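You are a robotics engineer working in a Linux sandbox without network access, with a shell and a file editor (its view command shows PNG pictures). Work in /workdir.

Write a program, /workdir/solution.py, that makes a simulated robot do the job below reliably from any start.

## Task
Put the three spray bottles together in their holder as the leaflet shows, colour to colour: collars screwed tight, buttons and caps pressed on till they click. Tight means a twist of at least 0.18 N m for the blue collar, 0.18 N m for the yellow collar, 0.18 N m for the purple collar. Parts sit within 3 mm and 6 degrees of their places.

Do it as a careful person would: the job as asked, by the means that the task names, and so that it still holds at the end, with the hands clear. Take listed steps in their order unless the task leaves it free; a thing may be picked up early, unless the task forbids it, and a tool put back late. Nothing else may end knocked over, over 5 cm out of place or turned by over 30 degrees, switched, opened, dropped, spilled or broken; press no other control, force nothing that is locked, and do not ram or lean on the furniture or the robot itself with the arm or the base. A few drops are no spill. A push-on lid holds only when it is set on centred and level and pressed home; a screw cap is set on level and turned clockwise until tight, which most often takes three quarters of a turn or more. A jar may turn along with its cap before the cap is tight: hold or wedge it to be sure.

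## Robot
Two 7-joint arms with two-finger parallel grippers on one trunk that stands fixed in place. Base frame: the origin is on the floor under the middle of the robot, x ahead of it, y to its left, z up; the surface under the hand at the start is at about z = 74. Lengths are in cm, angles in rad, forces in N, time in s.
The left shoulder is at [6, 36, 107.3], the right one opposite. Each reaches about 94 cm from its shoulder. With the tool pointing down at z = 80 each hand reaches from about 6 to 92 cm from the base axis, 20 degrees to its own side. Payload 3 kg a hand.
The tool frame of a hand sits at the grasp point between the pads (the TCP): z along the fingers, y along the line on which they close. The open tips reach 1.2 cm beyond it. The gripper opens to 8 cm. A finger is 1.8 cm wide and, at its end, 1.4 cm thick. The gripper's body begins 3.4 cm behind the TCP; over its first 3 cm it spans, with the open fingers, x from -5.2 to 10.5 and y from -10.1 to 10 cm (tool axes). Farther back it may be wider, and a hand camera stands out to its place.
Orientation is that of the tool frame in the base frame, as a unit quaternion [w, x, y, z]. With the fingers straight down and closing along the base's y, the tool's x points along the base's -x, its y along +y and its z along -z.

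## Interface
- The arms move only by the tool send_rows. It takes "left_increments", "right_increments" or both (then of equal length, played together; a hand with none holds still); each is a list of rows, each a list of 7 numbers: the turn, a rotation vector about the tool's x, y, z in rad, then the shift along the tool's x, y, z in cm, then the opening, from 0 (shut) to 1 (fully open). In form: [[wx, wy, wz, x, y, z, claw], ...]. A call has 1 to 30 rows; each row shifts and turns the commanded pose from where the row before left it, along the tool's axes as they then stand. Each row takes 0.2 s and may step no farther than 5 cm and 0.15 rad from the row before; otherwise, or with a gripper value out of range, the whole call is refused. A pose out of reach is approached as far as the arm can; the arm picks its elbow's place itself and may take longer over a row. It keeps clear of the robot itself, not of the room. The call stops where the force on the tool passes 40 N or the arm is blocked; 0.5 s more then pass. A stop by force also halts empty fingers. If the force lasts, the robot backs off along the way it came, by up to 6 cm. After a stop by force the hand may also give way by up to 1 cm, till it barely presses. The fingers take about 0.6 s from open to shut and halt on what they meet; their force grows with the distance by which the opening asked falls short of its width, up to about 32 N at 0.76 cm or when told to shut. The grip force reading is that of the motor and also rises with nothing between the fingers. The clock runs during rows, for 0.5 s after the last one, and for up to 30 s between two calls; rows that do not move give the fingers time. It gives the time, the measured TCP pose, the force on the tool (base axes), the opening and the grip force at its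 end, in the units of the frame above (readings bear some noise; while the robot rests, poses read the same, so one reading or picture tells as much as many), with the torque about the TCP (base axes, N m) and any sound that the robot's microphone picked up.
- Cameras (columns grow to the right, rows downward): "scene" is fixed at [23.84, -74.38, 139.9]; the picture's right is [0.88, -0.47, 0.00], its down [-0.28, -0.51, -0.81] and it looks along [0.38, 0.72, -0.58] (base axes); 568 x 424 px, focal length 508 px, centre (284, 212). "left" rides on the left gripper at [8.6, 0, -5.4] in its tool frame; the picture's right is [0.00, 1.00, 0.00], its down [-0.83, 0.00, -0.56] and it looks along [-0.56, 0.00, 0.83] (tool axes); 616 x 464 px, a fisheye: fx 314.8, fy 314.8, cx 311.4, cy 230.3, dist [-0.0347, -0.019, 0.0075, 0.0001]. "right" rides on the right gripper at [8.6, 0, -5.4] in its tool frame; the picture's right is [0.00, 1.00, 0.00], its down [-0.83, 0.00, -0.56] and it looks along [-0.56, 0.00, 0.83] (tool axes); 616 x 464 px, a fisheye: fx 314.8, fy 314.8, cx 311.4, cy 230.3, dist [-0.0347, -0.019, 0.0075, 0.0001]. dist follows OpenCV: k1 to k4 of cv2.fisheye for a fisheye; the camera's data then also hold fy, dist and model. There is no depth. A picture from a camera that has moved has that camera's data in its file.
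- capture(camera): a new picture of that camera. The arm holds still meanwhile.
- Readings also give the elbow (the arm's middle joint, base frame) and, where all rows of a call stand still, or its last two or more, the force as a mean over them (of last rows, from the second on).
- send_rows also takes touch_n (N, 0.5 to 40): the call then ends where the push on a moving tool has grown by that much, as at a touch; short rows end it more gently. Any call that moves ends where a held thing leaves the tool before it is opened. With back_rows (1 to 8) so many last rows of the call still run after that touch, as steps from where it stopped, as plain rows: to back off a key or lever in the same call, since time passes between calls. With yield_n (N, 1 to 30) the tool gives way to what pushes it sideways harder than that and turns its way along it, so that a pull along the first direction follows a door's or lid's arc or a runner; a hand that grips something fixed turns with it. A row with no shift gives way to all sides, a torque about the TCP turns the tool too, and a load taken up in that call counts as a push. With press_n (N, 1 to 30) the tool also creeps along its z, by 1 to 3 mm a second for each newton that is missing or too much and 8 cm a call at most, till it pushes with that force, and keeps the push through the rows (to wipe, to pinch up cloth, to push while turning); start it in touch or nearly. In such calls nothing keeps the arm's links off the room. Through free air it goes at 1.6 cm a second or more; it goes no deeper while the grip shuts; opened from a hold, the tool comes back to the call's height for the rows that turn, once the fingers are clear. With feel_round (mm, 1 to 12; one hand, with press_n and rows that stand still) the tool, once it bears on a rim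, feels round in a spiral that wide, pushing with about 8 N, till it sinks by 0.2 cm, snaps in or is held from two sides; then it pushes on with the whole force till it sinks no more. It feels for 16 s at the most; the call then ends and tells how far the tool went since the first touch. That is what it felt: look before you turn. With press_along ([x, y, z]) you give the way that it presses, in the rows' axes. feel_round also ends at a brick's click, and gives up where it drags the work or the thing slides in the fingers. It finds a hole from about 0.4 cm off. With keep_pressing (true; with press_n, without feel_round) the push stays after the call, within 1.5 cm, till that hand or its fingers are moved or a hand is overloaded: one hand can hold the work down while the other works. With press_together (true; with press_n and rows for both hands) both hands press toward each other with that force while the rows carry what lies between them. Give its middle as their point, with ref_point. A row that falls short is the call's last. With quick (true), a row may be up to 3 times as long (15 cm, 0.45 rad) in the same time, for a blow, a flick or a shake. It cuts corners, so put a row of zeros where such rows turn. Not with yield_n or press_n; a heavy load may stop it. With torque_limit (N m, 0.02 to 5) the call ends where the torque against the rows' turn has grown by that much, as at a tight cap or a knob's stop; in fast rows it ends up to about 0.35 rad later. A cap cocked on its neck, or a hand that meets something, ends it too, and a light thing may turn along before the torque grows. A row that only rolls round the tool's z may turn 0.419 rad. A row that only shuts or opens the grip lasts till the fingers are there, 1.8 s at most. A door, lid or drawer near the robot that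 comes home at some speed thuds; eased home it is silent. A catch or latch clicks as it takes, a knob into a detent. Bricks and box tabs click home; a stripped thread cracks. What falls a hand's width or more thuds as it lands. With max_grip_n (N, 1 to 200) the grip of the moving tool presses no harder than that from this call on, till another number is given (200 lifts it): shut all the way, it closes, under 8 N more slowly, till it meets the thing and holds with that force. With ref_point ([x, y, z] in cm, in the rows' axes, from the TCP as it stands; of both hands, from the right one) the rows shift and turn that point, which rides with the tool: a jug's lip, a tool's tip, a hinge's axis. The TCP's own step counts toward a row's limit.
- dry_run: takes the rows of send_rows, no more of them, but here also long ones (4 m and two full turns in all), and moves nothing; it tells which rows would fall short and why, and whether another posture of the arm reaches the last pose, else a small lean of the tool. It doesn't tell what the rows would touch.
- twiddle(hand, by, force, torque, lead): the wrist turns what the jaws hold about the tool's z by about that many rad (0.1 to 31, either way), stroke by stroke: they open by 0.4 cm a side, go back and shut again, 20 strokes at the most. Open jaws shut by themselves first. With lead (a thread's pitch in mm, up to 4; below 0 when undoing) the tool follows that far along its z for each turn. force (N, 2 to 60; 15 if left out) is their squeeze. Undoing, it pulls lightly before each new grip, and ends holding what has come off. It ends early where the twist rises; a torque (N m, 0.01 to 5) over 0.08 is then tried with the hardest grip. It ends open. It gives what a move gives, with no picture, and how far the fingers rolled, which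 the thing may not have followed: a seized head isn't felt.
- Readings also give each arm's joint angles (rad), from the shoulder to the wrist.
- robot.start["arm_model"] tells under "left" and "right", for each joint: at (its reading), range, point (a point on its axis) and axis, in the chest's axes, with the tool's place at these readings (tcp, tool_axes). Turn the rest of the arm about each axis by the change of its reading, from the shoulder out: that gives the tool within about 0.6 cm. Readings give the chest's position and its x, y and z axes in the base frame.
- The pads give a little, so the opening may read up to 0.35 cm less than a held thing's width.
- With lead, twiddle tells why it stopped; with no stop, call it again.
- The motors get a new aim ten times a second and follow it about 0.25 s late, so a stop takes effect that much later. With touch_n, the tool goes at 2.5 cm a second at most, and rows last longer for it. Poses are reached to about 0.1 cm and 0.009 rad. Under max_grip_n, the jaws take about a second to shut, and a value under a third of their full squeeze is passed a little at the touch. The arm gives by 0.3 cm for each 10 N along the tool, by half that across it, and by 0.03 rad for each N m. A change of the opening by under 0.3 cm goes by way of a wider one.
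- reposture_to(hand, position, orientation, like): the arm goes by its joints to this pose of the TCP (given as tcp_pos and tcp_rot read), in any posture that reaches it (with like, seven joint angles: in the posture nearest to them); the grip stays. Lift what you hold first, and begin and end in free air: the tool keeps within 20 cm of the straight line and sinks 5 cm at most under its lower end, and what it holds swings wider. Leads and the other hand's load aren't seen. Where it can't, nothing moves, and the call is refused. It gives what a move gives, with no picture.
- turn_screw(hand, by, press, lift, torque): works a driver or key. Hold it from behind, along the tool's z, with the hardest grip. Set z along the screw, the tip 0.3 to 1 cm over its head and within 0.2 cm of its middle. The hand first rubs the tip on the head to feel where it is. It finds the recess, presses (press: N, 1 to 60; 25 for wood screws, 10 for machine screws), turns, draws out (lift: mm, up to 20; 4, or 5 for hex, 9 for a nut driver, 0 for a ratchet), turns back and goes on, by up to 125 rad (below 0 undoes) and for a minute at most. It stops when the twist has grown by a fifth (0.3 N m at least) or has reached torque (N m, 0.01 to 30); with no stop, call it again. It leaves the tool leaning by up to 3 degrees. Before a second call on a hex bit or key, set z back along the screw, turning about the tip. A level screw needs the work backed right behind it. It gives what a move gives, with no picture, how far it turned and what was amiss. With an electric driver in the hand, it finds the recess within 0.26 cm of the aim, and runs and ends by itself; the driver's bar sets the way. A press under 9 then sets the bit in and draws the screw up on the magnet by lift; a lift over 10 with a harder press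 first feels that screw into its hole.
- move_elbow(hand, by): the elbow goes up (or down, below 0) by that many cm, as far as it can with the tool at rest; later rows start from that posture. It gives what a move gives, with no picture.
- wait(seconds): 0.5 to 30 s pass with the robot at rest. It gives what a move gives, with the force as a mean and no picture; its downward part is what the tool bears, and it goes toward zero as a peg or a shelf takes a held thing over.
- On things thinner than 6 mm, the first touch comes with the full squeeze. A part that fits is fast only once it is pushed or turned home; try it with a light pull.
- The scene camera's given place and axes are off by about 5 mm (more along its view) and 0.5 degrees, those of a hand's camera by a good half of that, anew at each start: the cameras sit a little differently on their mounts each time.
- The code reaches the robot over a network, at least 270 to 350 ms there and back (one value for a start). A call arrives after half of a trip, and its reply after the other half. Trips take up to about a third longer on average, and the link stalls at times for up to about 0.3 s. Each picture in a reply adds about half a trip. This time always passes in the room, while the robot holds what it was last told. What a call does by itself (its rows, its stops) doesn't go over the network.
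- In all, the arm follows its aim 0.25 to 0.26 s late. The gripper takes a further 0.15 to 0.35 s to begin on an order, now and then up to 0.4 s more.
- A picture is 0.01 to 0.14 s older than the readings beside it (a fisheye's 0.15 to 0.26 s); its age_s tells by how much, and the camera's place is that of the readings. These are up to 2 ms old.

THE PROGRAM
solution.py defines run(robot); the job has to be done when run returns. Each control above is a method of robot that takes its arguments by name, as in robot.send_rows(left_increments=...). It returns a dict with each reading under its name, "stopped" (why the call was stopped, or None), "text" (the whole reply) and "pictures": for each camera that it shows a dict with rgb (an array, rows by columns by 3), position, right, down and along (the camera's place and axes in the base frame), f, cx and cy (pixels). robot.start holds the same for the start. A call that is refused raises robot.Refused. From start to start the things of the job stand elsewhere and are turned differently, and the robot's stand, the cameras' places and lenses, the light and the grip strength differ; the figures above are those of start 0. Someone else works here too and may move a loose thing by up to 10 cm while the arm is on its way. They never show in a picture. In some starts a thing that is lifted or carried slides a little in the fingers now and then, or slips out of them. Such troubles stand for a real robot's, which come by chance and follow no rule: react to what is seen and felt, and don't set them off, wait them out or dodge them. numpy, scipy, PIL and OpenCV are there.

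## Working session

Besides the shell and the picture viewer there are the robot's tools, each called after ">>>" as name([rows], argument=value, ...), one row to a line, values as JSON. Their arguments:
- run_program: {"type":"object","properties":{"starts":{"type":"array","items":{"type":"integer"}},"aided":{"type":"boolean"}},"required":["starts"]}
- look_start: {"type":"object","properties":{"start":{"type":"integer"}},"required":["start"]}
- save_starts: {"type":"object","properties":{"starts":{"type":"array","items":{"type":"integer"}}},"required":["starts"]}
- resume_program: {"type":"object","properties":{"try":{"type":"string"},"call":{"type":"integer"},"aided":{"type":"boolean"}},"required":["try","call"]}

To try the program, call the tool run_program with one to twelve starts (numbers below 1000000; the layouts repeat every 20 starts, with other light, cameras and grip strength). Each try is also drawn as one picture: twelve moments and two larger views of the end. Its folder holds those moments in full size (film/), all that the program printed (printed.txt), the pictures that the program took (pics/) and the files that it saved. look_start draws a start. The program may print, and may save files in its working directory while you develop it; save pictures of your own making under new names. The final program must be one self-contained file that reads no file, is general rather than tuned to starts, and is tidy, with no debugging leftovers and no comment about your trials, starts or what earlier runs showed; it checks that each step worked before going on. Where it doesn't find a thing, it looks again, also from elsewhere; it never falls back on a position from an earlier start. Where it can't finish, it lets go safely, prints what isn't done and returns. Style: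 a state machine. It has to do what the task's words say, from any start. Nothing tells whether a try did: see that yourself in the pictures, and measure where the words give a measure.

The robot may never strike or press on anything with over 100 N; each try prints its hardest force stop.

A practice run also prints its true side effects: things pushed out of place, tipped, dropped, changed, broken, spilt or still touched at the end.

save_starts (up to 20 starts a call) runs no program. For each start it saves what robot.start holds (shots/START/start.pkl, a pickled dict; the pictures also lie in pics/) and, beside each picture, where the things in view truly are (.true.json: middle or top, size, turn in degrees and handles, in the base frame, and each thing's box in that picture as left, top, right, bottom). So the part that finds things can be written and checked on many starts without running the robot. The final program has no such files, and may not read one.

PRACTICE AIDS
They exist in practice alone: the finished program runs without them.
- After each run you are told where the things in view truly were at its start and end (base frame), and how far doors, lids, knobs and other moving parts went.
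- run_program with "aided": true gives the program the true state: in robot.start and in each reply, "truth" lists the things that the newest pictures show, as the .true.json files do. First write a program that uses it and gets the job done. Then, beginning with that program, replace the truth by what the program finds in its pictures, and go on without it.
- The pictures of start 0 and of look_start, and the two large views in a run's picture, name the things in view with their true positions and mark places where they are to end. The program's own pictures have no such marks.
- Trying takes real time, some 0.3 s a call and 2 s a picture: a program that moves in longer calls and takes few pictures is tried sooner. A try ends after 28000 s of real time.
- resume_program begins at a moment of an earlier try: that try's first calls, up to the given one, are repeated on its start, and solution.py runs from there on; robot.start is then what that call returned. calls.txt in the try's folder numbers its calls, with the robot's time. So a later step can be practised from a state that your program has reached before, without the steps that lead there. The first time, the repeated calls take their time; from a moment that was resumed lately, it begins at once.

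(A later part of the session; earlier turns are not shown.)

View /tmp/a.png

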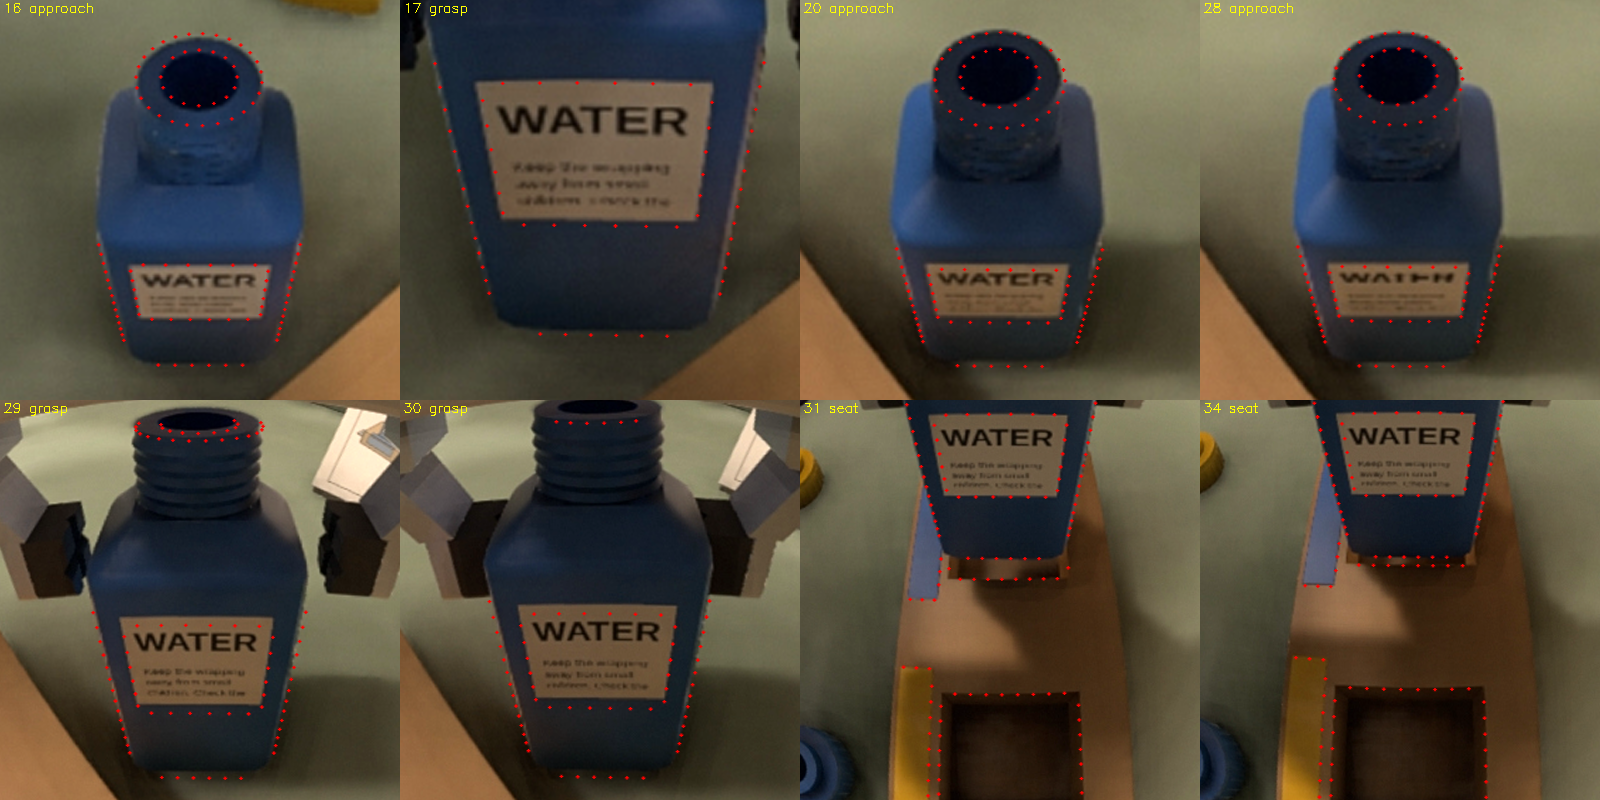

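```bash
cd /workdir; ls; ls dev dev/src runs; wc -l dev/src/*; cat dev/build.sh; cat dev/src/a_geometry.py
```

```text
dev
pics
runs
shots
solution.py
start0
trace.txt
dev:
ba0.py
base.py
base2.py
build.sh
data.py
dims.py
exp.py
lg.py
mont.py
sol.py
src
t_bad.py
t_survey.py
trace.py
vis0.py

dev/src:
a_geometry.py
b_vision.py
c_arm.py
d_job.py

runs:
002_start0
003_start0
004_start0
005_start0
006_start0
007_start8
008_start0
008_start1
008_start2
008_start3
008_start4
008_start5
008_start6
008_start7
008_start8
008_start9
009_start10
009_start11
009_start12
009_start13
009_start14
009_start15
009_start16
009_start17
009_start18
009_start19
010_start3
011_start3
012_start3
013_start3
014_start3
  313 dev/src/a_geometry.py
  364 dev/src/b_vision.py
  154 dev/src/c_arm.py
  510 dev/src/d_job.py
 1341 total
#!/bin/bash
# build.sh [tail]  -> solution.py
cd /workdir; cat dev/src/[a-z]_*.py > dev/sol.py; cp dev/sol.py solution.py
for t in "$@"; do cat dev/$t.py >> solution.py; done
"""Puts three spray bottles together in their holder, as the leaflet shows.

The hand cameras map the table and are calibrated on the holder. A state machine (class Job)
then takes the parts in the leaflet's order: bottles, pumps, collars, buttons, caps.
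Lengths are in cm, angles in rad, forces in N, torques in N m.
"""
import itertools
import math
from dataclasses import dataclass, field, replace
from enum import Enum, auto
from functools import cached_property

import cv2
import numpy as np
from scipy import ndimage
from scipy.spatial.transform import Rotation

TABLE = 74.0
UP = np.array([0.0, 0.0, 1.0])
COLOURS = ("blue", "yellow", "purple")


# ---------------------------------------------------------------- geometry

def turned(vector):
    return Rotation.from_rotvec(vector).as_matrix()


def spun(angle):
    return turned(angle * UP)


def heading(rot):
    return math.atan2(rot[1, 0], rot[0, 0])


def wrapped(angle, period=2 * math.pi):
    return (angle + period / 2) % period - period / 2


def unit(vectors):
    return vectors / (np.linalg.norm(vectors, axis=-1, keepdims=True) + 1e-12)


def lattice(*axes):
    return np.stack(np.meshgrid(*axes, indexing="ij"), axis=-1)


def spread(reach, step):
    count = int(round(reach / step))
    return step * np.arange(-count, count + 1)


def line(start, end, count):
    """Points along a straight edge, each followed by the edge's direction."""
    start, end = np.array(start, float), np.array(end, float)
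    points = start + np.linspace(0.1, 0.9, count)[:, None] * (end - start)
    return np.hstack([points, np.tile(unit(end - start), (count, 1))])


def circle(radius, height):
    """Points along a level circle, each followed by the circle's direction."""
    angles = np.linspace(0, 2 * math.pi, max(12, int(24 * radius)), endpoint=False)
    cos, sin, one = np.cos(angles), np.sin(angles), np.ones_like(angles)
    return np.column_stack([radius * cos, radius * sin, height * one, -sin, cos, 0 * one])


def grazing(eye, radius):
    """The two bearings at which an upright cylinder is grazed by the sight from eye."""
    half = math.acos(min(1.0, radius / max(math.hypot(eye[0], eye[1]), 1e-6)))
    return [math.atan2(eye[1], eye[0]) + sign * half for sign in (-1, 1)]


def placed(edges, pos, rot):
    return np.hstack([edges[:, :3] @ rot.T + pos, edges[:, 3:] @ rot.T])


@dataclass(eq=False)
class Box:
    """A box whose edges along its own z may be rounded."""
    centre: np.ndarray
    rot: np.ndarray
    half: np.ndarray
    rounding: float = 0.0

    @staticmethod
    def spanning(x, y, z, rounding=0.0):
        limits = np.array([x, y, z], float)
        return Box(limits.mean(1), np.eye(3), np.ptp(limits, axis=1) / 2, rounding)

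    def placed(self, pos, rot):
        return Box(pos + rot @ self.centre, rot @ self.rot, self.half, self.rounding)

    def gap(self, points):
        """Distance of the points from the box, below zero inside it."""
        beyond = np.abs((points - self.centre) @ self.rot) - self.half
        x, y, z = beyond[..., 0] + self.rounding, beyond[..., 1] + self.rounding, beyond[..., 2]
        side = np.hypot(x.clip(0), y.clip(0)) + np.maximum(x, y).clip(None, 0) - self.rounding
        return np.hypot(side.clip(0), z.clip(0)) + np.maximum(side, z).clip(None, 0)

    def covers(self, eye, points):
        origin = (eye - self.centre) @ self.rot
        rays = (points - eye) @ self.rot + 1e-9
        one, other = (-self.half - origin) / rays, (self.half - origin) / rays
        enter, leave = np.minimum(one, other).max(-1), np.maximum(one, other).min(-1)
        return (enter < leave) & (enter < 0.995) & (leave > 0)

    def skin(self, step):
        """Points all over the surface."""
        grid = lattice(*[np.linspace(-h, h, int(2 * h / step) + 2) for h in self.half])
        points = grid[(np.abs(grid) > self.half - 1e-6).any(-1)]
        core = np.clip(points[:, :2], self.rounding - self.half[:2], self.half[:2] - self.rounding)
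        corner = points[:, :2] - core
        length = np.linalg.norm(corner, axis=1, keepdims=True) + 1e-9
        points[:, :2] = core + corner * np.minimum(1, self.rounding / length)
        return points @ self.rot.T + self.centre


# ---------------------------------------------------------------- the things of the job

@dataclass(frozen=True)
class Shape:
    """A part standing upright; heights count from the face that it rests on."""
    tiers: tuple        # stacked cylinders: radius, bottom, top
    rims: tuple         # circles that show as edges: radius, height
    width: float        # between the fingers
    grip: float         # height of the grasp point
    seat: float         # height above the pocket's floor when it is home
    entry: float        # how much higher it is when it first reaches round or into what takes it
    snug: float         # how much higher it is when the fit gets close

    @property
    def bottom(self):
        return min(tier[1] for tier in self.tiers)

    @property
    def top(self):
        return max(tier[2] for tier in self.tiers)

    @property
    def radius(self):
        return max(tier[0] for tier in self.tiers)


SHAPES = {
    "bottle": Shape(((2.1, 0, 6.6), (1.14, 6.6, 9.2)), ((1.14, 9.2), (0.69, 9.2)),
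                    width=4.2, grip=6.2, seat=0.0, entry=2.4, snug=2.4),
    "pump": Shape(((0.2, -8.2, -2.4), (0.57, -2.0, 0), (1.15, 0, 0.15), (0.63, 0.15, 1.73),
                   (0.22, 1.73, 2.55)), ((1.15, 0.15), (0.63, 1.73), (0.22, 2.55)),
                  width=1.26, grip=1.6, seat=9.2, entry=8.2, snug=2.4),
    "collar": Shape(((1.74, 0, 1.5), (1.13, 1.5, 2.25)),
                    ((1.73, 0), (1.71, 1.64), (1.13, 2.25), (0.69, 2.25)),
                    width=3.45, grip=1.5, seat=8.0, entry=3.75, snug=1.4),
    "button": Shape(((0.75, 0, 1.43),), ((0.75, 0), (0.75, 1.43)),
                    width=1.47, grip=1.4, seat=11.0, entry=0.8, snug=0.8),
    "cap": Shape(((1.54, 0, 3.55),), ((1.54, 0), (1.48, 3.6)),
                 width=3.1, grip=2.6, seat=9.65, entry=2.8, snug=0.7),
}
BOTTLE_CORNER = 0.65
LABEL_HALF, LABEL_BOTTOM, LABEL_TOP = 1.41, 3.2, 5.95


@dataclass(eq=False)
class Part:
    kind: str
    colour: str
    pos: np.ndarray
    rot: np.ndarray = field(default_factory=lambda: np.eye(3))

    def __str__(self):
        return self.kind if self.colour == "white" else f"{self.colour} {self.kind}"

    @property
    def shape(self):
        return SHAPES[self.kind]

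    @property
    def tilt(self):
        return math.acos(min(1.0, max(-1.0, self.rot[2, 2])))

    def at(self, height):
        return self.pos + height * self.rot[:, 2]

    def boxes(self):
        return [Box.spanning((-r, r), (-r, r), (bottom, top), BOTTLE_CORNER if r > 2 else r)
                .placed(self.pos, self.rot) for r, bottom, top in self.shape.tiers]

    def covers(self, eye, points, margin=0.06):
        start, ray = (points - self.pos) @ self.rot, (eye - points) @ self.rot + 1e-9
        nearest = -(start * ray)[..., :2].sum(-1) / (ray * ray)[..., :2].sum(-1)
        hidden = np.zeros(points.shape[:-1], bool)
        for radius, bottom, top in self.shape.tiers:
            one = (bottom - margin - start[..., 2]) / ray[..., 2]
            other = (top + margin - start[..., 2]) / ray[..., 2]
            enter, leave = np.minimum(one, other).clip(0), np.maximum(one, other).clip(None, 1)
            closest = start + np.clip(nearest, enter, leave)[..., None] * ray
            inside = np.hypot(closest[..., 0], closest[..., 1]) < radius + margin
            hidden |= (enter < leave) & inside
        if self.kind == "bottle" and margin > 0:
            hidden |= self.boxes()[0].covers(eye, points)
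        return hidden

    def outline(self, eye):
        """The edges that the part shows to an eye."""
        local = (eye - self.pos) @ self.rot
        edges = [circle(*rim) for rim in self.shape.rims]
        if self.kind == "bottle":
            edges += self._flat_sides(local)
        else:
            for radius, bottom, top in self.shape.tiers:
                for bearing in grazing(local, radius) if top - bottom > 0.5 else ():
                    x, y = radius * math.cos(bearing), radius * math.sin(bearing)
                    edges.append(line((x, y, bottom), (x, y, top), 3 + int(2 * (top - bottom))))
        edges = placed(np.vstack(edges), self.pos, self.rot)
        return edges[~self.covers(eye, edges[:, :3], -0.03)]

    def _flat_sides(self, eye):
        face, _, shoulder = self.shape.tiers[0]
        core = face - BOTTLE_CORNER
        label = [(face, -LABEL_HALF, LABEL_BOTTOM), (face, LABEL_HALF, LABEL_BOTTOM),
                 (face, LABEL_HALF, LABEL_TOP), (face, -LABEL_HALF, LABEL_TOP)]
        edges = []
        for quarter in range(4):
            rot = spun(quarter * math.pi / 2)
            local, side = eye @ rot, []
            if local[0] - face > 0.2 * np.linalg.norm(local):
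                side += [line(label[i - 1], label[i], 6) for i in range(4)]
                side.append(line((face, -core, 0), (face, core, 0), 6))
            for bearing in grazing(local - core, BOTTLE_CORNER):
                if bearing % (2 * math.pi) < math.pi / 2:
                    x, y = core + BOTTLE_CORNER * np.array([math.cos(bearing), math.sin(bearing)])
                    side.append(line((x, y, 0), (x, y, shoulder), 14))
            edges += [placed(edge, 0.0, rot) for edge in side]
        return edges


@dataclass(eq=False)
class Holder:
    """Its origin is the middle of its top; x points away from the coloured strips."""
    pos: np.ndarray
    rot: np.ndarray
    HEIGHT, FLOOR, POCKET, STRIP = 3.19, 0.8, 2.17, (-3.6, -2.5, 3.0)
    SPACING = {"blue": 8.5, "yellow": 0.0, "purple": -8.5}

    def pocket(self, colour):
        return self.pos + self.rot @ [0, self.SPACING[colour], self.FLOOR - self.HEIGHT]

    def boxes(self):
        return [Box.spanning((-3.75, 3.75), (-13, 13), (-self.HEIGHT, 0)).placed(self.pos, self.rot),
                Box.spanning((-1.2, 1.2), (-15.2, 15.2), (-self.HEIGHT, 0.5 - self.HEIGHT))
                .placed(self.pos, self.rot)]

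    def covers(self, eye, points):
        return self.boxes()[0].covers(eye, points)

    def outline(self, eye):
        half, (front, back, end), edges = self.POCKET, self.STRIP, []
        for y in self.SPACING.values():
            rim = [(-half, y - half, 0), (half, y - half, 0), (half, y + half, 0), (-half, y + half, 0)]
            edges += [line(rim[i - 1], rim[i], 8) for i in range(4)]
            edges.append(line((back, y - end, 0), (back, y + end, 0), 10))
            edges += [line((front, y + s * end, 0), (back, y + s * end, 0), 3) for s in (-1, 1)]
        return placed(np.vstack(edges), self.pos, self.rot)


@dataclass(eq=False)
class Stand:
    """The pumps' stand; its origin is the middle of its top, its slots lie along y."""
    pos: np.ndarray
    rot: np.ndarray
    HEIGHT, SLOTS = 9.7, (-5.5, 0.0, 5.5)

    def boxes(self):
        return [Box.spanning((-w, w), (-9.1, 9.1), (-self.HEIGHT, top)).placed(self.pos, self.rot)
                for w, top in ((2.85, 0), (4.1, 1.2 - self.HEIGHT))]

    def covers(self, eye, points):
        return self.boxes()[0].covers(eye, points)


@dataclass(eq=False)
class Leaflet:
    """Its origin is the middle of the edge that it stands on; it leans back along x."""
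    pos: np.ndarray
    rot: np.ndarray
    HALF, LENGTH, LEAN = 21.0, 30.5, 0.5

    def boxes(self):
        sheet = Box.spanning((0, 14), (-self.HALF - 0.5, self.HALF + 0.5), (0, self.LENGTH))
        return [sheet.placed(self.pos, self.rot @ turned([0, self.LEAN, 0]))]

    def covers(self, eye, points):
        return self.boxes()[0].covers(eye, points)


def boxes_of(things):
    return [box for thing in things for box in thing.boxes()]


def finger_boxes(opening):
    """The fingers in the tool frame."""
    half = opening / 2
    return [Box.spanning((-x, x), (sign * half, sign * (half + thick)), z) for sign in (-1, 1)
            for x, thick, z in ((0.9, 1.4, (-0.6, 1.2)), (1.1, 2.6, (-3.4, -0.6)))]


PALM = [Box.spanning((-2.2, 2.2), (-10.2, 10.2), (-10.5, -3.4), 1.2),
        Box.spanning((-3.2, 3.2), (-5.0, 5.0), (-10.5, -4.0), 1.5)]
MOUNTS = [Box.spanning((-5.2, 0.0), (-2.5, 2.5), (-9.0, -4.2), 1.0),
          Box.spanning((7.2, 10.5), (-1.5, 1.5), (-7.5, -3.8)),
          Box.spanning((2.5, 8.0), (-0.8, 0.8), (-10.0, -5.5)),
          Box.spanning((-4.6, 4.6), (-4.6, 4.6), (-25.0, -10.0), 4.6),
          Box.spanning((-9.0, 9.0), (-9.0, 9.0), (-25.0, -11.0), 9.0)]
```

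```bash
cd /workdir; cat dev/src/b_vision.py
```

```text
# ---------------------------------------------------------------- pictures

class Camera:
    """A hand's camera: its stated seat on the tool, and what calibration adds to that."""

    def __init__(self, picture, tool_pos, tool_rot):
        self.seat_rot = tool_rot.T @ self.axes(picture)
        self.seat_pos = tool_rot.T @ (np.array(picture["position"]) - tool_pos)
        self.correction = np.zeros(6)
        self.table_tint = np.zeros(3)

    @staticmethod
    def axes(picture):
        left, _, right = np.linalg.svd([picture[key] for key in ("right", "down", "along")])
        return (left @ right).T

    def learn_table(self, views):
        """The commonest tint on the table's plane is the table's; colours are judged against it."""
        points = lattice(np.arange(30.0, 70), np.arange(-40.0, 40), [TABLE]).reshape(-1, 3)
        tints = np.vstack([view.pick(view.tint, points[view.sees(points)]) for view in views])
        counts, *bins = np.histogram2d(*tints[:, :2].T, bins=200, range=[(-1, 1)] * 2)
        peak = np.unravel_index(ndimage.gaussian_filter(counts, 2).argmax(), counts.shape)
        near = np.hypot(*(tints[:, :2] - [bins[0][peak[0]], bins[1][peak[1]]]).T) < 0.05
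        self.table_tint = np.median(tints[near], axis=0)


class View:
    """One picture of a hand's camera."""
    LABELS = ("other", "table", "white", "wood") + COLOURS

    def __init__(self, picture, camera, opening):
        self.camera, self.rgb = camera, np.asarray(picture["rgb"])
        self.focal, self.lens = picture["f"], picture["dist"]
        self.middle = np.array([picture["cx"], picture["cy"]])
        self.stated_eye, self.stated_axes = np.array(picture["position"]), Camera.axes(picture)
        self.tool_rot = self.stated_axes @ camera.seat_rot.T
        self.tool_pos = self.stated_eye - self.tool_rot @ camera.seat_pos
        self.hand = [replace(box, half=box.half + 0.1).placed(self.tool_pos, self.tool_rot)
                     for box in finger_boxes(opening) + PALM]

    @property
    def eye(self):
        return self.stated_eye + self.stated_axes @ self.camera.correction[:3]

    @property
    def axes(self):
        return self.stated_axes @ turned(self.camera.correction[3:])

    def project(self, points):
        local = (points - self.eye) @ self.axes
        off_axis = np.hypot(local[..., 0], local[..., 1]) + 1e-12
        angle = np.arctan2(off_axis, local[..., 2])
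        bent = angle * np.polyval([*self.lens[::-1], 1.0], np.minimum(angle * angle, 2.0))
        return self.middle + (self.focal * bent / off_axis)[..., None] * local[..., :2]

    def sees(self, points, blockers=()):
        spots = self.project(points)
        seen = ((spots > 6) & (spots < np.array(self.rgb.shape[1::-1]) - 7)).all(-1)
        seen &= np.linalg.norm(spots - self.middle, axis=-1) < 0.96 * self.focal
        eye = self.eye
        for blocker in [*self.hand, *blockers]:
            seen[seen] = ~blocker.covers(eye, points[seen])
        return seen

    def pick(self, image, points):
        column, row = np.moveaxis(np.rint(self.project(points)).astype(int), -1, 0)
        return image[row.clip(0, image.shape[0] - 1), column.clip(0, image.shape[1] - 1)]

    @cached_property
    def smooth(self):
        return cv2.GaussianBlur(self.rgb.astype(np.float32), (0, 0), 0.6)

    @cached_property
    def tint(self):
        """Logarithms of red over green, blue over green, and green."""
        red, green, blue = np.moveaxis(np.log(cv2.GaussianBlur(self.smooth, (0, 0), 0.6) + 4), -1, 0)
        return np.dstack([red - green, blue - green, green])

    @cached_property
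    def labels(self):
        red, blue, light = np.moveaxis(self.tint - self.camera.table_tint, -1, 0)
        strength = np.hypot(red - 0.09, blue - 0.09)
        hue = np.degrees(np.arctan2(blue - 0.09, red - 0.09))
        tests = [np.hypot(red, 0.6 * blue) < 0.045,
                 (strength < 0.13) & (red > 0.03) & (light > -0.8),
                 (strength > 0.16) & (hue > -67) & (hue < -35),
                 (strength > 0.12) & (hue > 100),
                 (strength > 0.22) & (hue > -100) & (hue <= -67),
                 (strength > 0.12) & (hue > 45) & (hue <= 100)]
        return np.select(tests, range(1, len(self.LABELS))).astype(np.uint8)

    def shows(self, points, label):
        return self.pick(self.labels, points) == self.LABELS.index(label)

    @cached_property
    def grain(self):
        """The way that edges run at each pixel, as a doubled angle that saturates with contrast."""
        image = cv2.GaussianBlur(self.smooth, (0, 0), 0.8)
        across, down = (cv2.Sobel(image, -1, dx, 1 - dx, scale=0.125) for dx in (1, 0))
        xx, yy, xy = (across * across).sum(2), (down * down).sum(2), (across * down).sum(2)
        doubled = np.dstack([xx - yy, 2 * xy]) / (xx + yy + 9.0)[..., None]
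        return cv2.GaussianBlur(doubled, (0, 0), 0.8)

    def normals(self, edges):
        along = unit(self.project(edges[:, :3] + 0.01 * edges[:, 3:]) - self.project(edges[:, :3]))
        return np.column_stack([-along[:, 1], along[:, 0]])

    def agreement(self, edges, shifts):
        """How well the picture's edges run along the given ones, for each shift of these."""
        x, y = self.normals(edges).T
        grain = self.pick(self.grain, edges[None, :, :3] + shifts[:, None])
        return (grain[..., 0] * (x * x - y * y) + grain[..., 1] * 2 * x * y).sum(1)

    def misses(self, edges, reach):
        """How many pixels beside each given edge point the picture has an edge (nan: none)."""
        normals, steps = self.normals(edges), np.arange(-reach - 1, reach + 1.1, 0.5)
        paths = self.project(edges[:, :3])[:, None] + steps[None, :, None] * normals[:, None]
        along = (normals[:, ::-1] * [1, -1])[:, None]
        profile = sum(cv2.remap(self.smooth, (paths + k * along).astype(np.float32), None,
                                cv2.INTER_CUBIC, borderMode=cv2.BORDER_REPLICATE) for k in (-1, 0, 1))
        slope = np.linalg.norm(profile[:, 2:] - profile[:, :-2], axis=2) / 3
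        before, here, after, steps = slope[:, :-2], slope[:, 1:-1], slope[:, 2:], steps[2:-2]
        peaks = here * (here >= np.maximum(before, after)) * np.exp(-0.5 * (steps / reach) ** 2)
        best = np.arange(len(edges)), peaks.argmax(1)
        bend = np.minimum(before[best] - 2 * here[best] + after[best], -1e-6)
        return np.where(peaks[best] > 3, steps[best[1]] + (before[best] - after[best]) / bend / 4, np.nan)

    def slopes(self, edges):
        """Pixels that each edge point moves across its edge for a shift of 1 cm along each axis."""
        points, normals = edges[:, :3], self.normals(edges)
        moved = self.project(points[None] + 0.01 * np.eye(3)[:, None]) - self.project(points)
        return 100 * (moved * normals).sum(-1).T

    def edges_of(self, things, blockers=()):
        """The edges of things that this picture should show."""
        edges = [thing.outline(self.eye) for thing in things]
        return np.vstack([own[self.sees(own[:, :3], [*blockers, *(t for t in things if t is not thing)])]
                          for thing, own in zip(things, edges)])


# ---------------------------------------------------------------- fitting models to pictures

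def robust_step(slopes, misses, drift, leeway):
    """The least-squares step that discounts stray edges and keeps drift within its leeway."""
    found = np.isfinite(misses)
    slopes, misses = slopes[found], misses[found]
    stiffness, step = 1 / np.maximum(leeway, 1e-5) ** 2, np.zeros(len(drift))
    for width in (3.0, 1.5, 0.8, 0.5, 0.5):
        weighted = slopes.T / (1 + ((misses - slopes @ step) / width) ** 2)
        step = np.linalg.solve(weighted @ slopes + np.diag(stiffness), weighted @ misses - stiffness * drift)
    return step


def moved(things, motion):
    """Things shifted, and turned about the first one's origin, as one body."""
    pivot, rot = things[0].pos, turned(motion[3:])
    return [replace(t, pos=pivot + motion[:3] + rot @ (t.pos - pivot), rot=rot @ t.rot) for t in things]


def fit(views, things, leeway, blockers=(), axes=np.eye(3), drift=None):
    """Moves things as one body onto the pictures' edges.

    leeway holds the expected error along and about the given axes. Returns the moved things and
    the share of their edge points that the pictures bear out.
    """
    drift = np.zeros(6) if drift is None else drift
    for reach in (3.5, 2.5, 2.0, 2.0):
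        slopes, misses = [], []
        for view in views:
            edges = view.edges_of(things, blockers)
            if len(edges):
                slope = view.slopes(edges)
                slopes.append(np.hstack([slope @ axes, np.cross(edges[:, :3] - things[0].pos, slope) @ axes]))
                misses.append(view.misses(edges, reach))
        if sum(map(len, misses)) < 12:
            return things, 0.0
        slopes, misses = np.vstack(slopes), np.concatenate(misses)
        step = robust_step(slopes, misses, drift, np.array(leeway))
        things, drift = moved(things, np.r_[axes @ step[:3], axes @ step[3:]]), drift + step
    return things, float(np.mean(np.abs(misses - slopes @ step) < 1.0))


def best_shift(views, things, shifts, blockers=()):
    """The shift at which things agree best with the pictures' edges, and that agreement."""
    total, count = np.zeros(len(shifts)), 0
    for view in views:
        edges = view.edges_of(things, blockers)
        if len(edges):
            total, count = total + view.agreement(edges, shifts), count + len(edges)
    return shifts[total.argmax()], total.max() / max(count, 12)


def locate(views, things, reach, blockers=(), spins=(0.0,)):
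    """Searches round things for them, on their level, and fits them there."""
    step = 2.0 * min(np.linalg.norm(view.eye - things[0].pos) / view.focal for view in views)
    shifts = lattice(spread(reach, step), spread(reach, step), [0.0]).reshape(-1, 3)
    guesses = [moved(things, np.r_[0, 0, 0, spin * UP]) for spin in spins]
    trials = [(*best_shift(views, guess, shifts, blockers), guess) for guess in guesses]
    shift, _, guess = max(trials, key=lambda trial: trial[1])
    leeway = (0.3, 0.3, 0, 0, 0, 0.1 if len(spins) > 1 else 0)
    return fit(views, moved(guess, np.r_[shift, 0, 0, 0]), leeway, blockers)


def calibrate(camera, views, holder):
    """Finds the camera's true seat and the holder's place from pictures of the holder.

    Returns the holder and the share of its edge points that the pictures bear out.
    """
    leeway, drift = np.array([0.4, 0.4, 0.6, 0.01, 0.01, 0.01, 2.0, 2.0, 0.1]), np.zeros(9)
    drift[:6] = camera.correction
    sightings = []
    for view in views:
        rough, _ = locate([view], [holder], 1.2, spins=spread(0.04, 0.02))
        (exact,), support = fit([view], rough, (0.5, 0.5, 0.8, 0.01, 0.01, 0.03))
        if support > 0.5 and len(view.edges_of([exact])) > 70:
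            sightings.append((view, exact))
    if len(sightings) < 2:
        return holder, 0.0
    for round_ in range(6):
        slopes, misses = [], []
        for view, exact in sightings:
            seen = view.sees(exact.outline(view.eye)[:, :3])
            edges = holder.outline(view.eye)[seen]
            if round_ == 0:
                offsets = view.project(exact.outline(view.eye)[seen, :3]) - view.project(edges[:, :3])
                misses.append((offsets * view.normals(edges)).sum(1))
            else:
                misses.append(view.misses(edges, 2.0))
            slope, points = view.slopes(edges), edges[:, :3]
            slopes.append(np.hstack([-slope @ view.axes, -np.cross(points - view.eye, slope) @ view.axes,
                                     slope[:, :2], np.cross(points - holder.pos, slope)[:, 2:]]))
        slopes, misses = np.vstack(slopes), np.concatenate(misses)
        step = robust_step(slopes, misses, drift, leeway)
        drift += step
        camera.correction = drift[:6].copy()
        holder, = moved([holder], np.r_[step[6:8], 0, 0, 0, step[8]])
    return holder, float(np.mean(np.abs(misses - slopes @ step) < 1.0))


# ---------------------------------------------------------------- finding things by colour

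CELL = 0.5
WORKSPACE = lattice(np.arange(15, 105, CELL), np.arange(-70, 70, CELL), [0.0])[:, :, 0]


def share(views, points, label, blockers=()):
    """For each point, the share of the pictures that see it in which it has the label's colour."""
    shown = np.array([view.shows(points, label) for view in views])
    some, shares = shown.any(0), np.zeros(points.shape[:-1])
    seen = np.array([view.sees(points[some], blockers) for view in views])
    shares[some] = (seen & shown[:, some]).sum(0) / np.maximum(seen.sum(0), 1)
    return shares


def best_pattern(maps, anchors, angles):
    """The pose at which patterns of points best match their maps of the workspace.

    maps pairs each map with its pattern; the weakest match counts. Returns x, y, angle, score.
    """
    best = (0.0, 0.0, 0.0, 0.0)
    places = WORKSPACE[anchors][:, :2]
    for angle in angles if len(places) else ():
        scores = []
        for image, pattern in maps:
            points = places[:, None] + np.array(pattern, float) @ spun(angle)[:2, :2].T
            cells = np.moveaxis((points - WORKSPACE[0, 0, :2]) / CELL, -1, 0)
            scores.append(ndimage.map_coordinates(image, cells, order=1).mean(1))
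        scores = np.prod(scores, axis=0) ** (1 / len(maps))
        if scores.max() > best[3]:
            best = (*places[scores.argmax()], angle, scores.max())
    return best


def find_holder(views):
    top = WORKSPACE + (TABLE + Holder.HEIGHT) * UP
    strip = np.mean(Holder.STRIP[:2])
    maps = [(share(views, top, colour), [(0, y + along) for along in spread(2.6, 0.65)])
            for colour, y in Holder.SPACING.items()]
    wood = [(x - strip, y) for x in (-1.5, 0, 1.5, 3) for y in (-12, -5.5, -4.2, -3, 3, 4.2, 5.5, 12)]
    maps.append((share(views, top, "wood"), wood))
    x, y, angle, score = best_pattern(maps, maps[1][0] > 0.3, spread(math.pi, 0.035))
    pos = np.array([x, y, TABLE + Holder.HEIGHT]) - spun(angle) @ [strip, 0, 0]
    return Holder(pos, spun(angle)) if score > 0.4 else None


def find_stand(views, slots):
    """Finds the stand by its wooden top and the white pumps in the given slots."""
    top = WORKSPACE + (TABLE + Stand.HEIGHT) * UP
    wood = share(views, top, "wood")
    board = [(x, y) for x in (-2.1, 2.1) for y in spread(8.2, 2.05)]
    board += [(x, y) for x in (-1, 0, 1) for y in (-8.2, -2.75, 2.75, 8.2)]
    pumps = [(x, slot + y) for slot in slots for x, y in itertools.product((-0.5, 0, 0.5), repeat=2)]
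    maps = [(wood ** 2, board), (share(views, top + 0.3 * UP, "white"), pumps)]
    anchors = ndimage.uniform_filter(wood, 9) > 0.4
    x, y, angle, score = best_pattern(maps, anchors, spread(math.pi / 2, 0.035))
    return Stand(np.array([x, y, TABLE + Stand.HEIGHT]), spun(angle)) if score > 0.5 else None


def bare_table(views):
    """The cells of the workspace where some picture shows the table itself."""
    cells = WORKSPACE + TABLE * UP
    return ndimage.binary_opening(share(views, cells, "table") > 0.15, np.ones((2, 2)))


def find_leaflet(views, bare):
    along = spread(Leaflet.HALF - 1, 2.0)
    front = [(x, y) for x in (-0.6, -1.5) for y in along]
    beside = [(x, y * (Leaflet.HALF + gap)) for x in (1, 3, 5) for y in (-1, 1) for gap in (0.6, 1.5)]
    sheet = [(x, y) for x in (0.6, 1.5, 5) for y in along]
    paper = share(views, WORKSPACE + TABLE * UP, "white")
    free = bare.astype(float)
    maps = [(free, front), (free, beside), (1 - free, sheet), (np.sqrt(paper), sheet)]
    anchors = ndimage.binary_dilation(bare) & (ndimage.maximum_filter(paper, 5) > 0.5)
    anchors &= ndimage.binary_dilation(~bare)
    x, y, angle, score = best_pattern(maps, anchors, spread(0.7, 0.025))
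    return Leaflet(np.array([x, y, TABLE]), spun(angle)) if score > 0.6 else None


def colour_spots(views, kind, colour, cells, blockers):
    """Free places on the table where a part may stand, judged by colour alone, likeliest first."""
    shape = SHAPES[kind]
    core = cells + (TABLE + (0.85 if kind in ("bottle", "button") else 0.5) * shape.top) * UP
    blur = 0.35 * min(shape.radius, 1.5) / CELL
    inner = ndimage.gaussian_filter(share(views, core, colour, blockers), blur)
    score = inner - 0.8 * ndimage.gaussian_filter(inner, 1.5 * shape.radius / CELL)
    peaks = (score == ndimage.maximum_filter(score, 3)) & (score > 0.08)
    spots = (cells + TABLE * UP)[peaks][np.argsort(-score[peaks])]
    for box in boxes_of(blockers):
        spots = spots[box.gap(spots + 0.3 * UP) > 0.3]
    around = share(views, spots[:, None] + circle(shape.radius + 1.0, 0)[:, :3], "table")
    return spots[(around > 0).mean(1) > 0.35]


def colour_match(views, part, blockers):
    """The share of the part's inside that shows in its colour; None if it is out of sight."""
    radius, bottom, top = part.shape.tiers[{"bottle": 1, "pump": 3}.get(part.kind, 0)]
    inside = np.vstack([circle(0.6 * radius, bottom + k * (top - bottom))[:, :3] for k in (0.4, 0.9)])
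    points = inside @ part.rot.T + part.pos
    seen = [view.sees(points, blockers) for view in views]
    hits = sum((mask & view.shows(points, part.colour)).sum() for view, mask in zip(views, seen))
    return hits / np.sum(seen) if np.sum(seen) > 0.6 * len(points) else None


def sight_part(views, guess, reach, blockers):
    """Looks for an upright part near a guess. Returns it with a score between 0 and 1."""
    views = [view for view in views if view.sees(guess.at(guess.shape.top)[None], blockers)[0]]
    views = sorted(views, key=lambda view: np.linalg.norm(view.eye - guess.pos))[:5]
    if not views:
        return guess, 0.0
    spins = spread(math.pi / 4, math.pi / 20)[1:] if guess.kind == "bottle" else (0.0,)
    (part,), support = locate(views, [guess], reach, blockers, spins)
    return part, support * min(1.0, (colour_match(views, part, blockers) or 0.0) / 0.6)


def find_parts(views, kind, colour, blockers, cells=WORKSPACE):
    """The upright parts of a kind and colour on the table, each with its score, best first."""
    spots = colour_spots(views, kind, colour, cells, blockers)[:10 if colour == "white" else 4]
    found = [sight_part(views, Part(kind, colour, pos), 1.5 if kind == "bottle" else 1.0, blockers)
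             for pos in spots]
    found.sort(key=lambda item: -item[1])
    return [(part, score) for i, (part, score) in enumerate(found)
            if all(np.linalg.norm(part.pos - other.pos) > part.shape.radius for other, _ in found[:i])]
```

```bash
cd /workdir; cat dev/src/c_arm.py
```

```text
# ---------------------------------------------------------------- arms

FULL_OPENING = 8.0
FINGER_ROOM = 1.4
TWIST_RANGE = (-3.2, 1.65)


class Setback(Exception):
    """A step did not go as planned; the state machine decides what follows."""


@dataclass(eq=False)
class Pose:
    """A tool pose: fingers down, turned by yaw, then tipped by pitch toward the camera's side."""
    pos: np.ndarray
    yaw: float
    pitch: float

    @cached_property
    def rot(self):
        return spun(self.yaw) @ np.diag([-1.0, 1.0, -1.0]) @ turned([0, self.pitch, 0])

    def raised(self, height):
        return replace(self, pos=self.pos + height * UP)

    def at_height(self, z):
        return self.raised(z - self.pos[2])

    def towards(self, other, share):
        return Pose(self.pos + share * (other.pos - self.pos), self.yaw + share * (other.yaw - self.yaw),
                    self.pitch + share * (other.pitch - self.pitch))


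def tip_depth(pitch):
    """How far the finger tips reach below the grasp point."""
    return 1.2 * math.cos(pitch) + 0.9 * abs(math.sin(pitch))


class Arm:
    def __init__(self, robot, name):
        self.robot, self.name, self.side = robot, name, 1 if name == "left" else -1
        self.shoulder = np.array([6.0, 36.0 * self.side, 107.3])
        self.home = Pose(np.array([42.0, 48.0 * self.side, 106.0]), 0.0, 0.0)
        self.read(robot.start, 0.0)
        self.opening = min(self.width, FULL_OPENING)
        self.camera = Camera(robot.start["pictures"][name], self.pose.pos, self.rot)

    def read(self, reply, yaw_near):
        self.reply = reply
        w, x, y, z = reply[f"{self.name}_tcp_rot"]
        self.rot = rot = Rotation.from_quat([x, y, z, w]).as_matrix()
        yaw = yaw_near + wrapped(math.atan2(-rot[0, 1], rot[1, 1]) - yaw_near)
        self.pose = Pose(np.array(reply[f"{self.name}_tcp_pos"], float), yaw, math.atan2(rot[2, 0], -rot[2, 2]))
        self.width = reply[f"{self.name}_grip_width"]
        self.force = np.array(reply[f"{self.name}_force"])
        self.twist_felt = reply[f"{self.name}_moment"][2]
        self.joints = reply[f"{self.name}_joint angles"]

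    def look(self):
        picture = self.robot.capture(camera=self.name)["pictures"][self.name]
        return View(picture, self.camera, self.width)

    def send(self, steps, turn=0.0, **options):
        """Plays steps (turn and shift in the tool's axes); tells whether the call was stopped."""
        rows = [[*map(float, step), self.opening / FULL_OPENING] for step in steps]
        reply = self.robot.send_rows(**{f"{self.name}_increments": rows}, **options)
        self.read(reply, self.pose.yaw + turn / 2)
        return bool(reply["stopped"])

    def follow(self, poses, stride=4.0, **options):
        """Moves through the poses along straight lines; tells whether it was stopped."""
        path = [self.pose]
        for pose in poses:
            last = path[-1]
            angle = math.hypot(pose.yaw - last.yaw, pose.pitch - last.pitch)
            count = math.ceil(max(np.linalg.norm(pose.pos - last.pos) / stride, angle / 0.13, 1e-6))
            path += [last.towards(pose, (i + 1) / count) for i in range(count)]
        rots = [self.rot] + [pose.rot for pose in path[1:]]
        steps = [np.r_[Rotation.from_matrix(rot.T @ after).as_rotvec(), rot.T @ (end.pos - start.pos)]
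                 for rot, after, start, end in zip(rots, rots[1:], path, path[1:])]
        return any(self.send(steps[i:i + 30], path[min(i + 30, len(steps))].yaw - path[i].yaw, **options)
                   for i in range(0, len(steps), 30))

    def shift(self, offset, stride=1.0, **options):
        count = math.ceil(np.linalg.norm(offset) / stride + 1e-6)
        return self.send([np.r_[0, 0, 0, self.rot.T @ offset / count]] * count, **options)

    def rest(self, rows, **options):
        return self.send(np.zeros((rows, 6)), **options)

    def set_opening(self, opening, **options):
        self.opening = min(opening, FULL_OPENING)
        self.rest(2, **options)

    def bearing(self, pos):
        return math.atan2(pos[1] - self.shoulder[1], pos[0] - self.shoulder[0])

    def yaw_for(self, pos, twist):
        return self.bearing(pos) + self.side * twist

    def strain(self, pose):
        """How awkward a pose is for the arm; infinite if it can't be reached."""
        axis = pose.rot[:, 2]
        flange = pose.pos - 20.7 * axis - self.shoulder
        outward = unit(flange * [1, 1, 0])
        wrist = flange - 8.8 * unit(outward - (outward @ axis) * axis)
        span = np.linalg.norm(wrist)
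        if not 24.0 < span < 70.3 or self.side * pose.pos[1] < -26:
            return math.inf
        forearm = 0.21 - math.asin(wrist[2] / span) + math.acos((span ** 2 + 478) / (78.6 * span))
        bend = math.atan2(-axis[2], axis @ outward) - forearm
        twist = self.side * (pose.yaw - self.bearing(pose.pos))
        sideways = abs(np.cross(outward, axis)[2])
        if bend < 0.0 or not TWIST_RANGE[0] + 1.5 * sideways <= twist <= TWIST_RANGE[1] - 1.5 * sideways:
            return math.inf
        return (0.4 * max(0.0, span - 66) + 0.2 * max(0.0, 27 - span) + 8 * max(0.0, 0.1 - bend)
                + 0.3 * sideways / (0.3 + bend) + 0.04 * abs(twist + 0.3))

    def straighten(self):
        """Brings a swivelled elbow or a flipped wrist back, with the tool where it is."""
        if abs(self.joints[2]) < 0.65 and abs(self.joints[4]) < 1.5:
            return
        pose, bearing = self.pose, self.bearing(self.pose.pos)
        x, y, z, w = Rotation.from_matrix(pose.rot).as_quat()
        like = [-self.side * bearing, 0.0, 0.0, 2.3, 0.0, 1.0, self.side * (pose.yaw - bearing)]
        try:
            reply = self.robot.reposture_to(hand=self.name, position=pose.pos.tolist(),
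                                            orientation=[w, x, y, z], like=like)
        except self.robot.Refused:
            return
        self.read(reply, pose.yaw)


# ---------------------------------------------------------------- room for the hand

HAND_SKIN = np.vstack([box.skin(0.6 if box.half.min() < 4 else 1.6) for box in PALM + MOUNTS])


def hand_skin(opening):
    return np.vstack([HAND_SKIN] + [box.skin(0.35) for box in finger_boxes(opening)])


def clearance(skin, pose, boxes, enough):
    """The least distance between points that ride with the tool and the boxes, up to enough."""
    points, least = skin @ pose.rot.T + pose.pos, enough
    low, high = points.min(0), points.max(0)
    for box in boxes:
        extent = np.abs(box.rot) @ box.half + enough
        if (box.centre + extent > low).all() and (box.centre - extent < high).all():
            near = points[(np.abs(points - box.centre) < extent).all(1)]
            least = min(least, box.gap(near).min(initial=enough))
    return least
```

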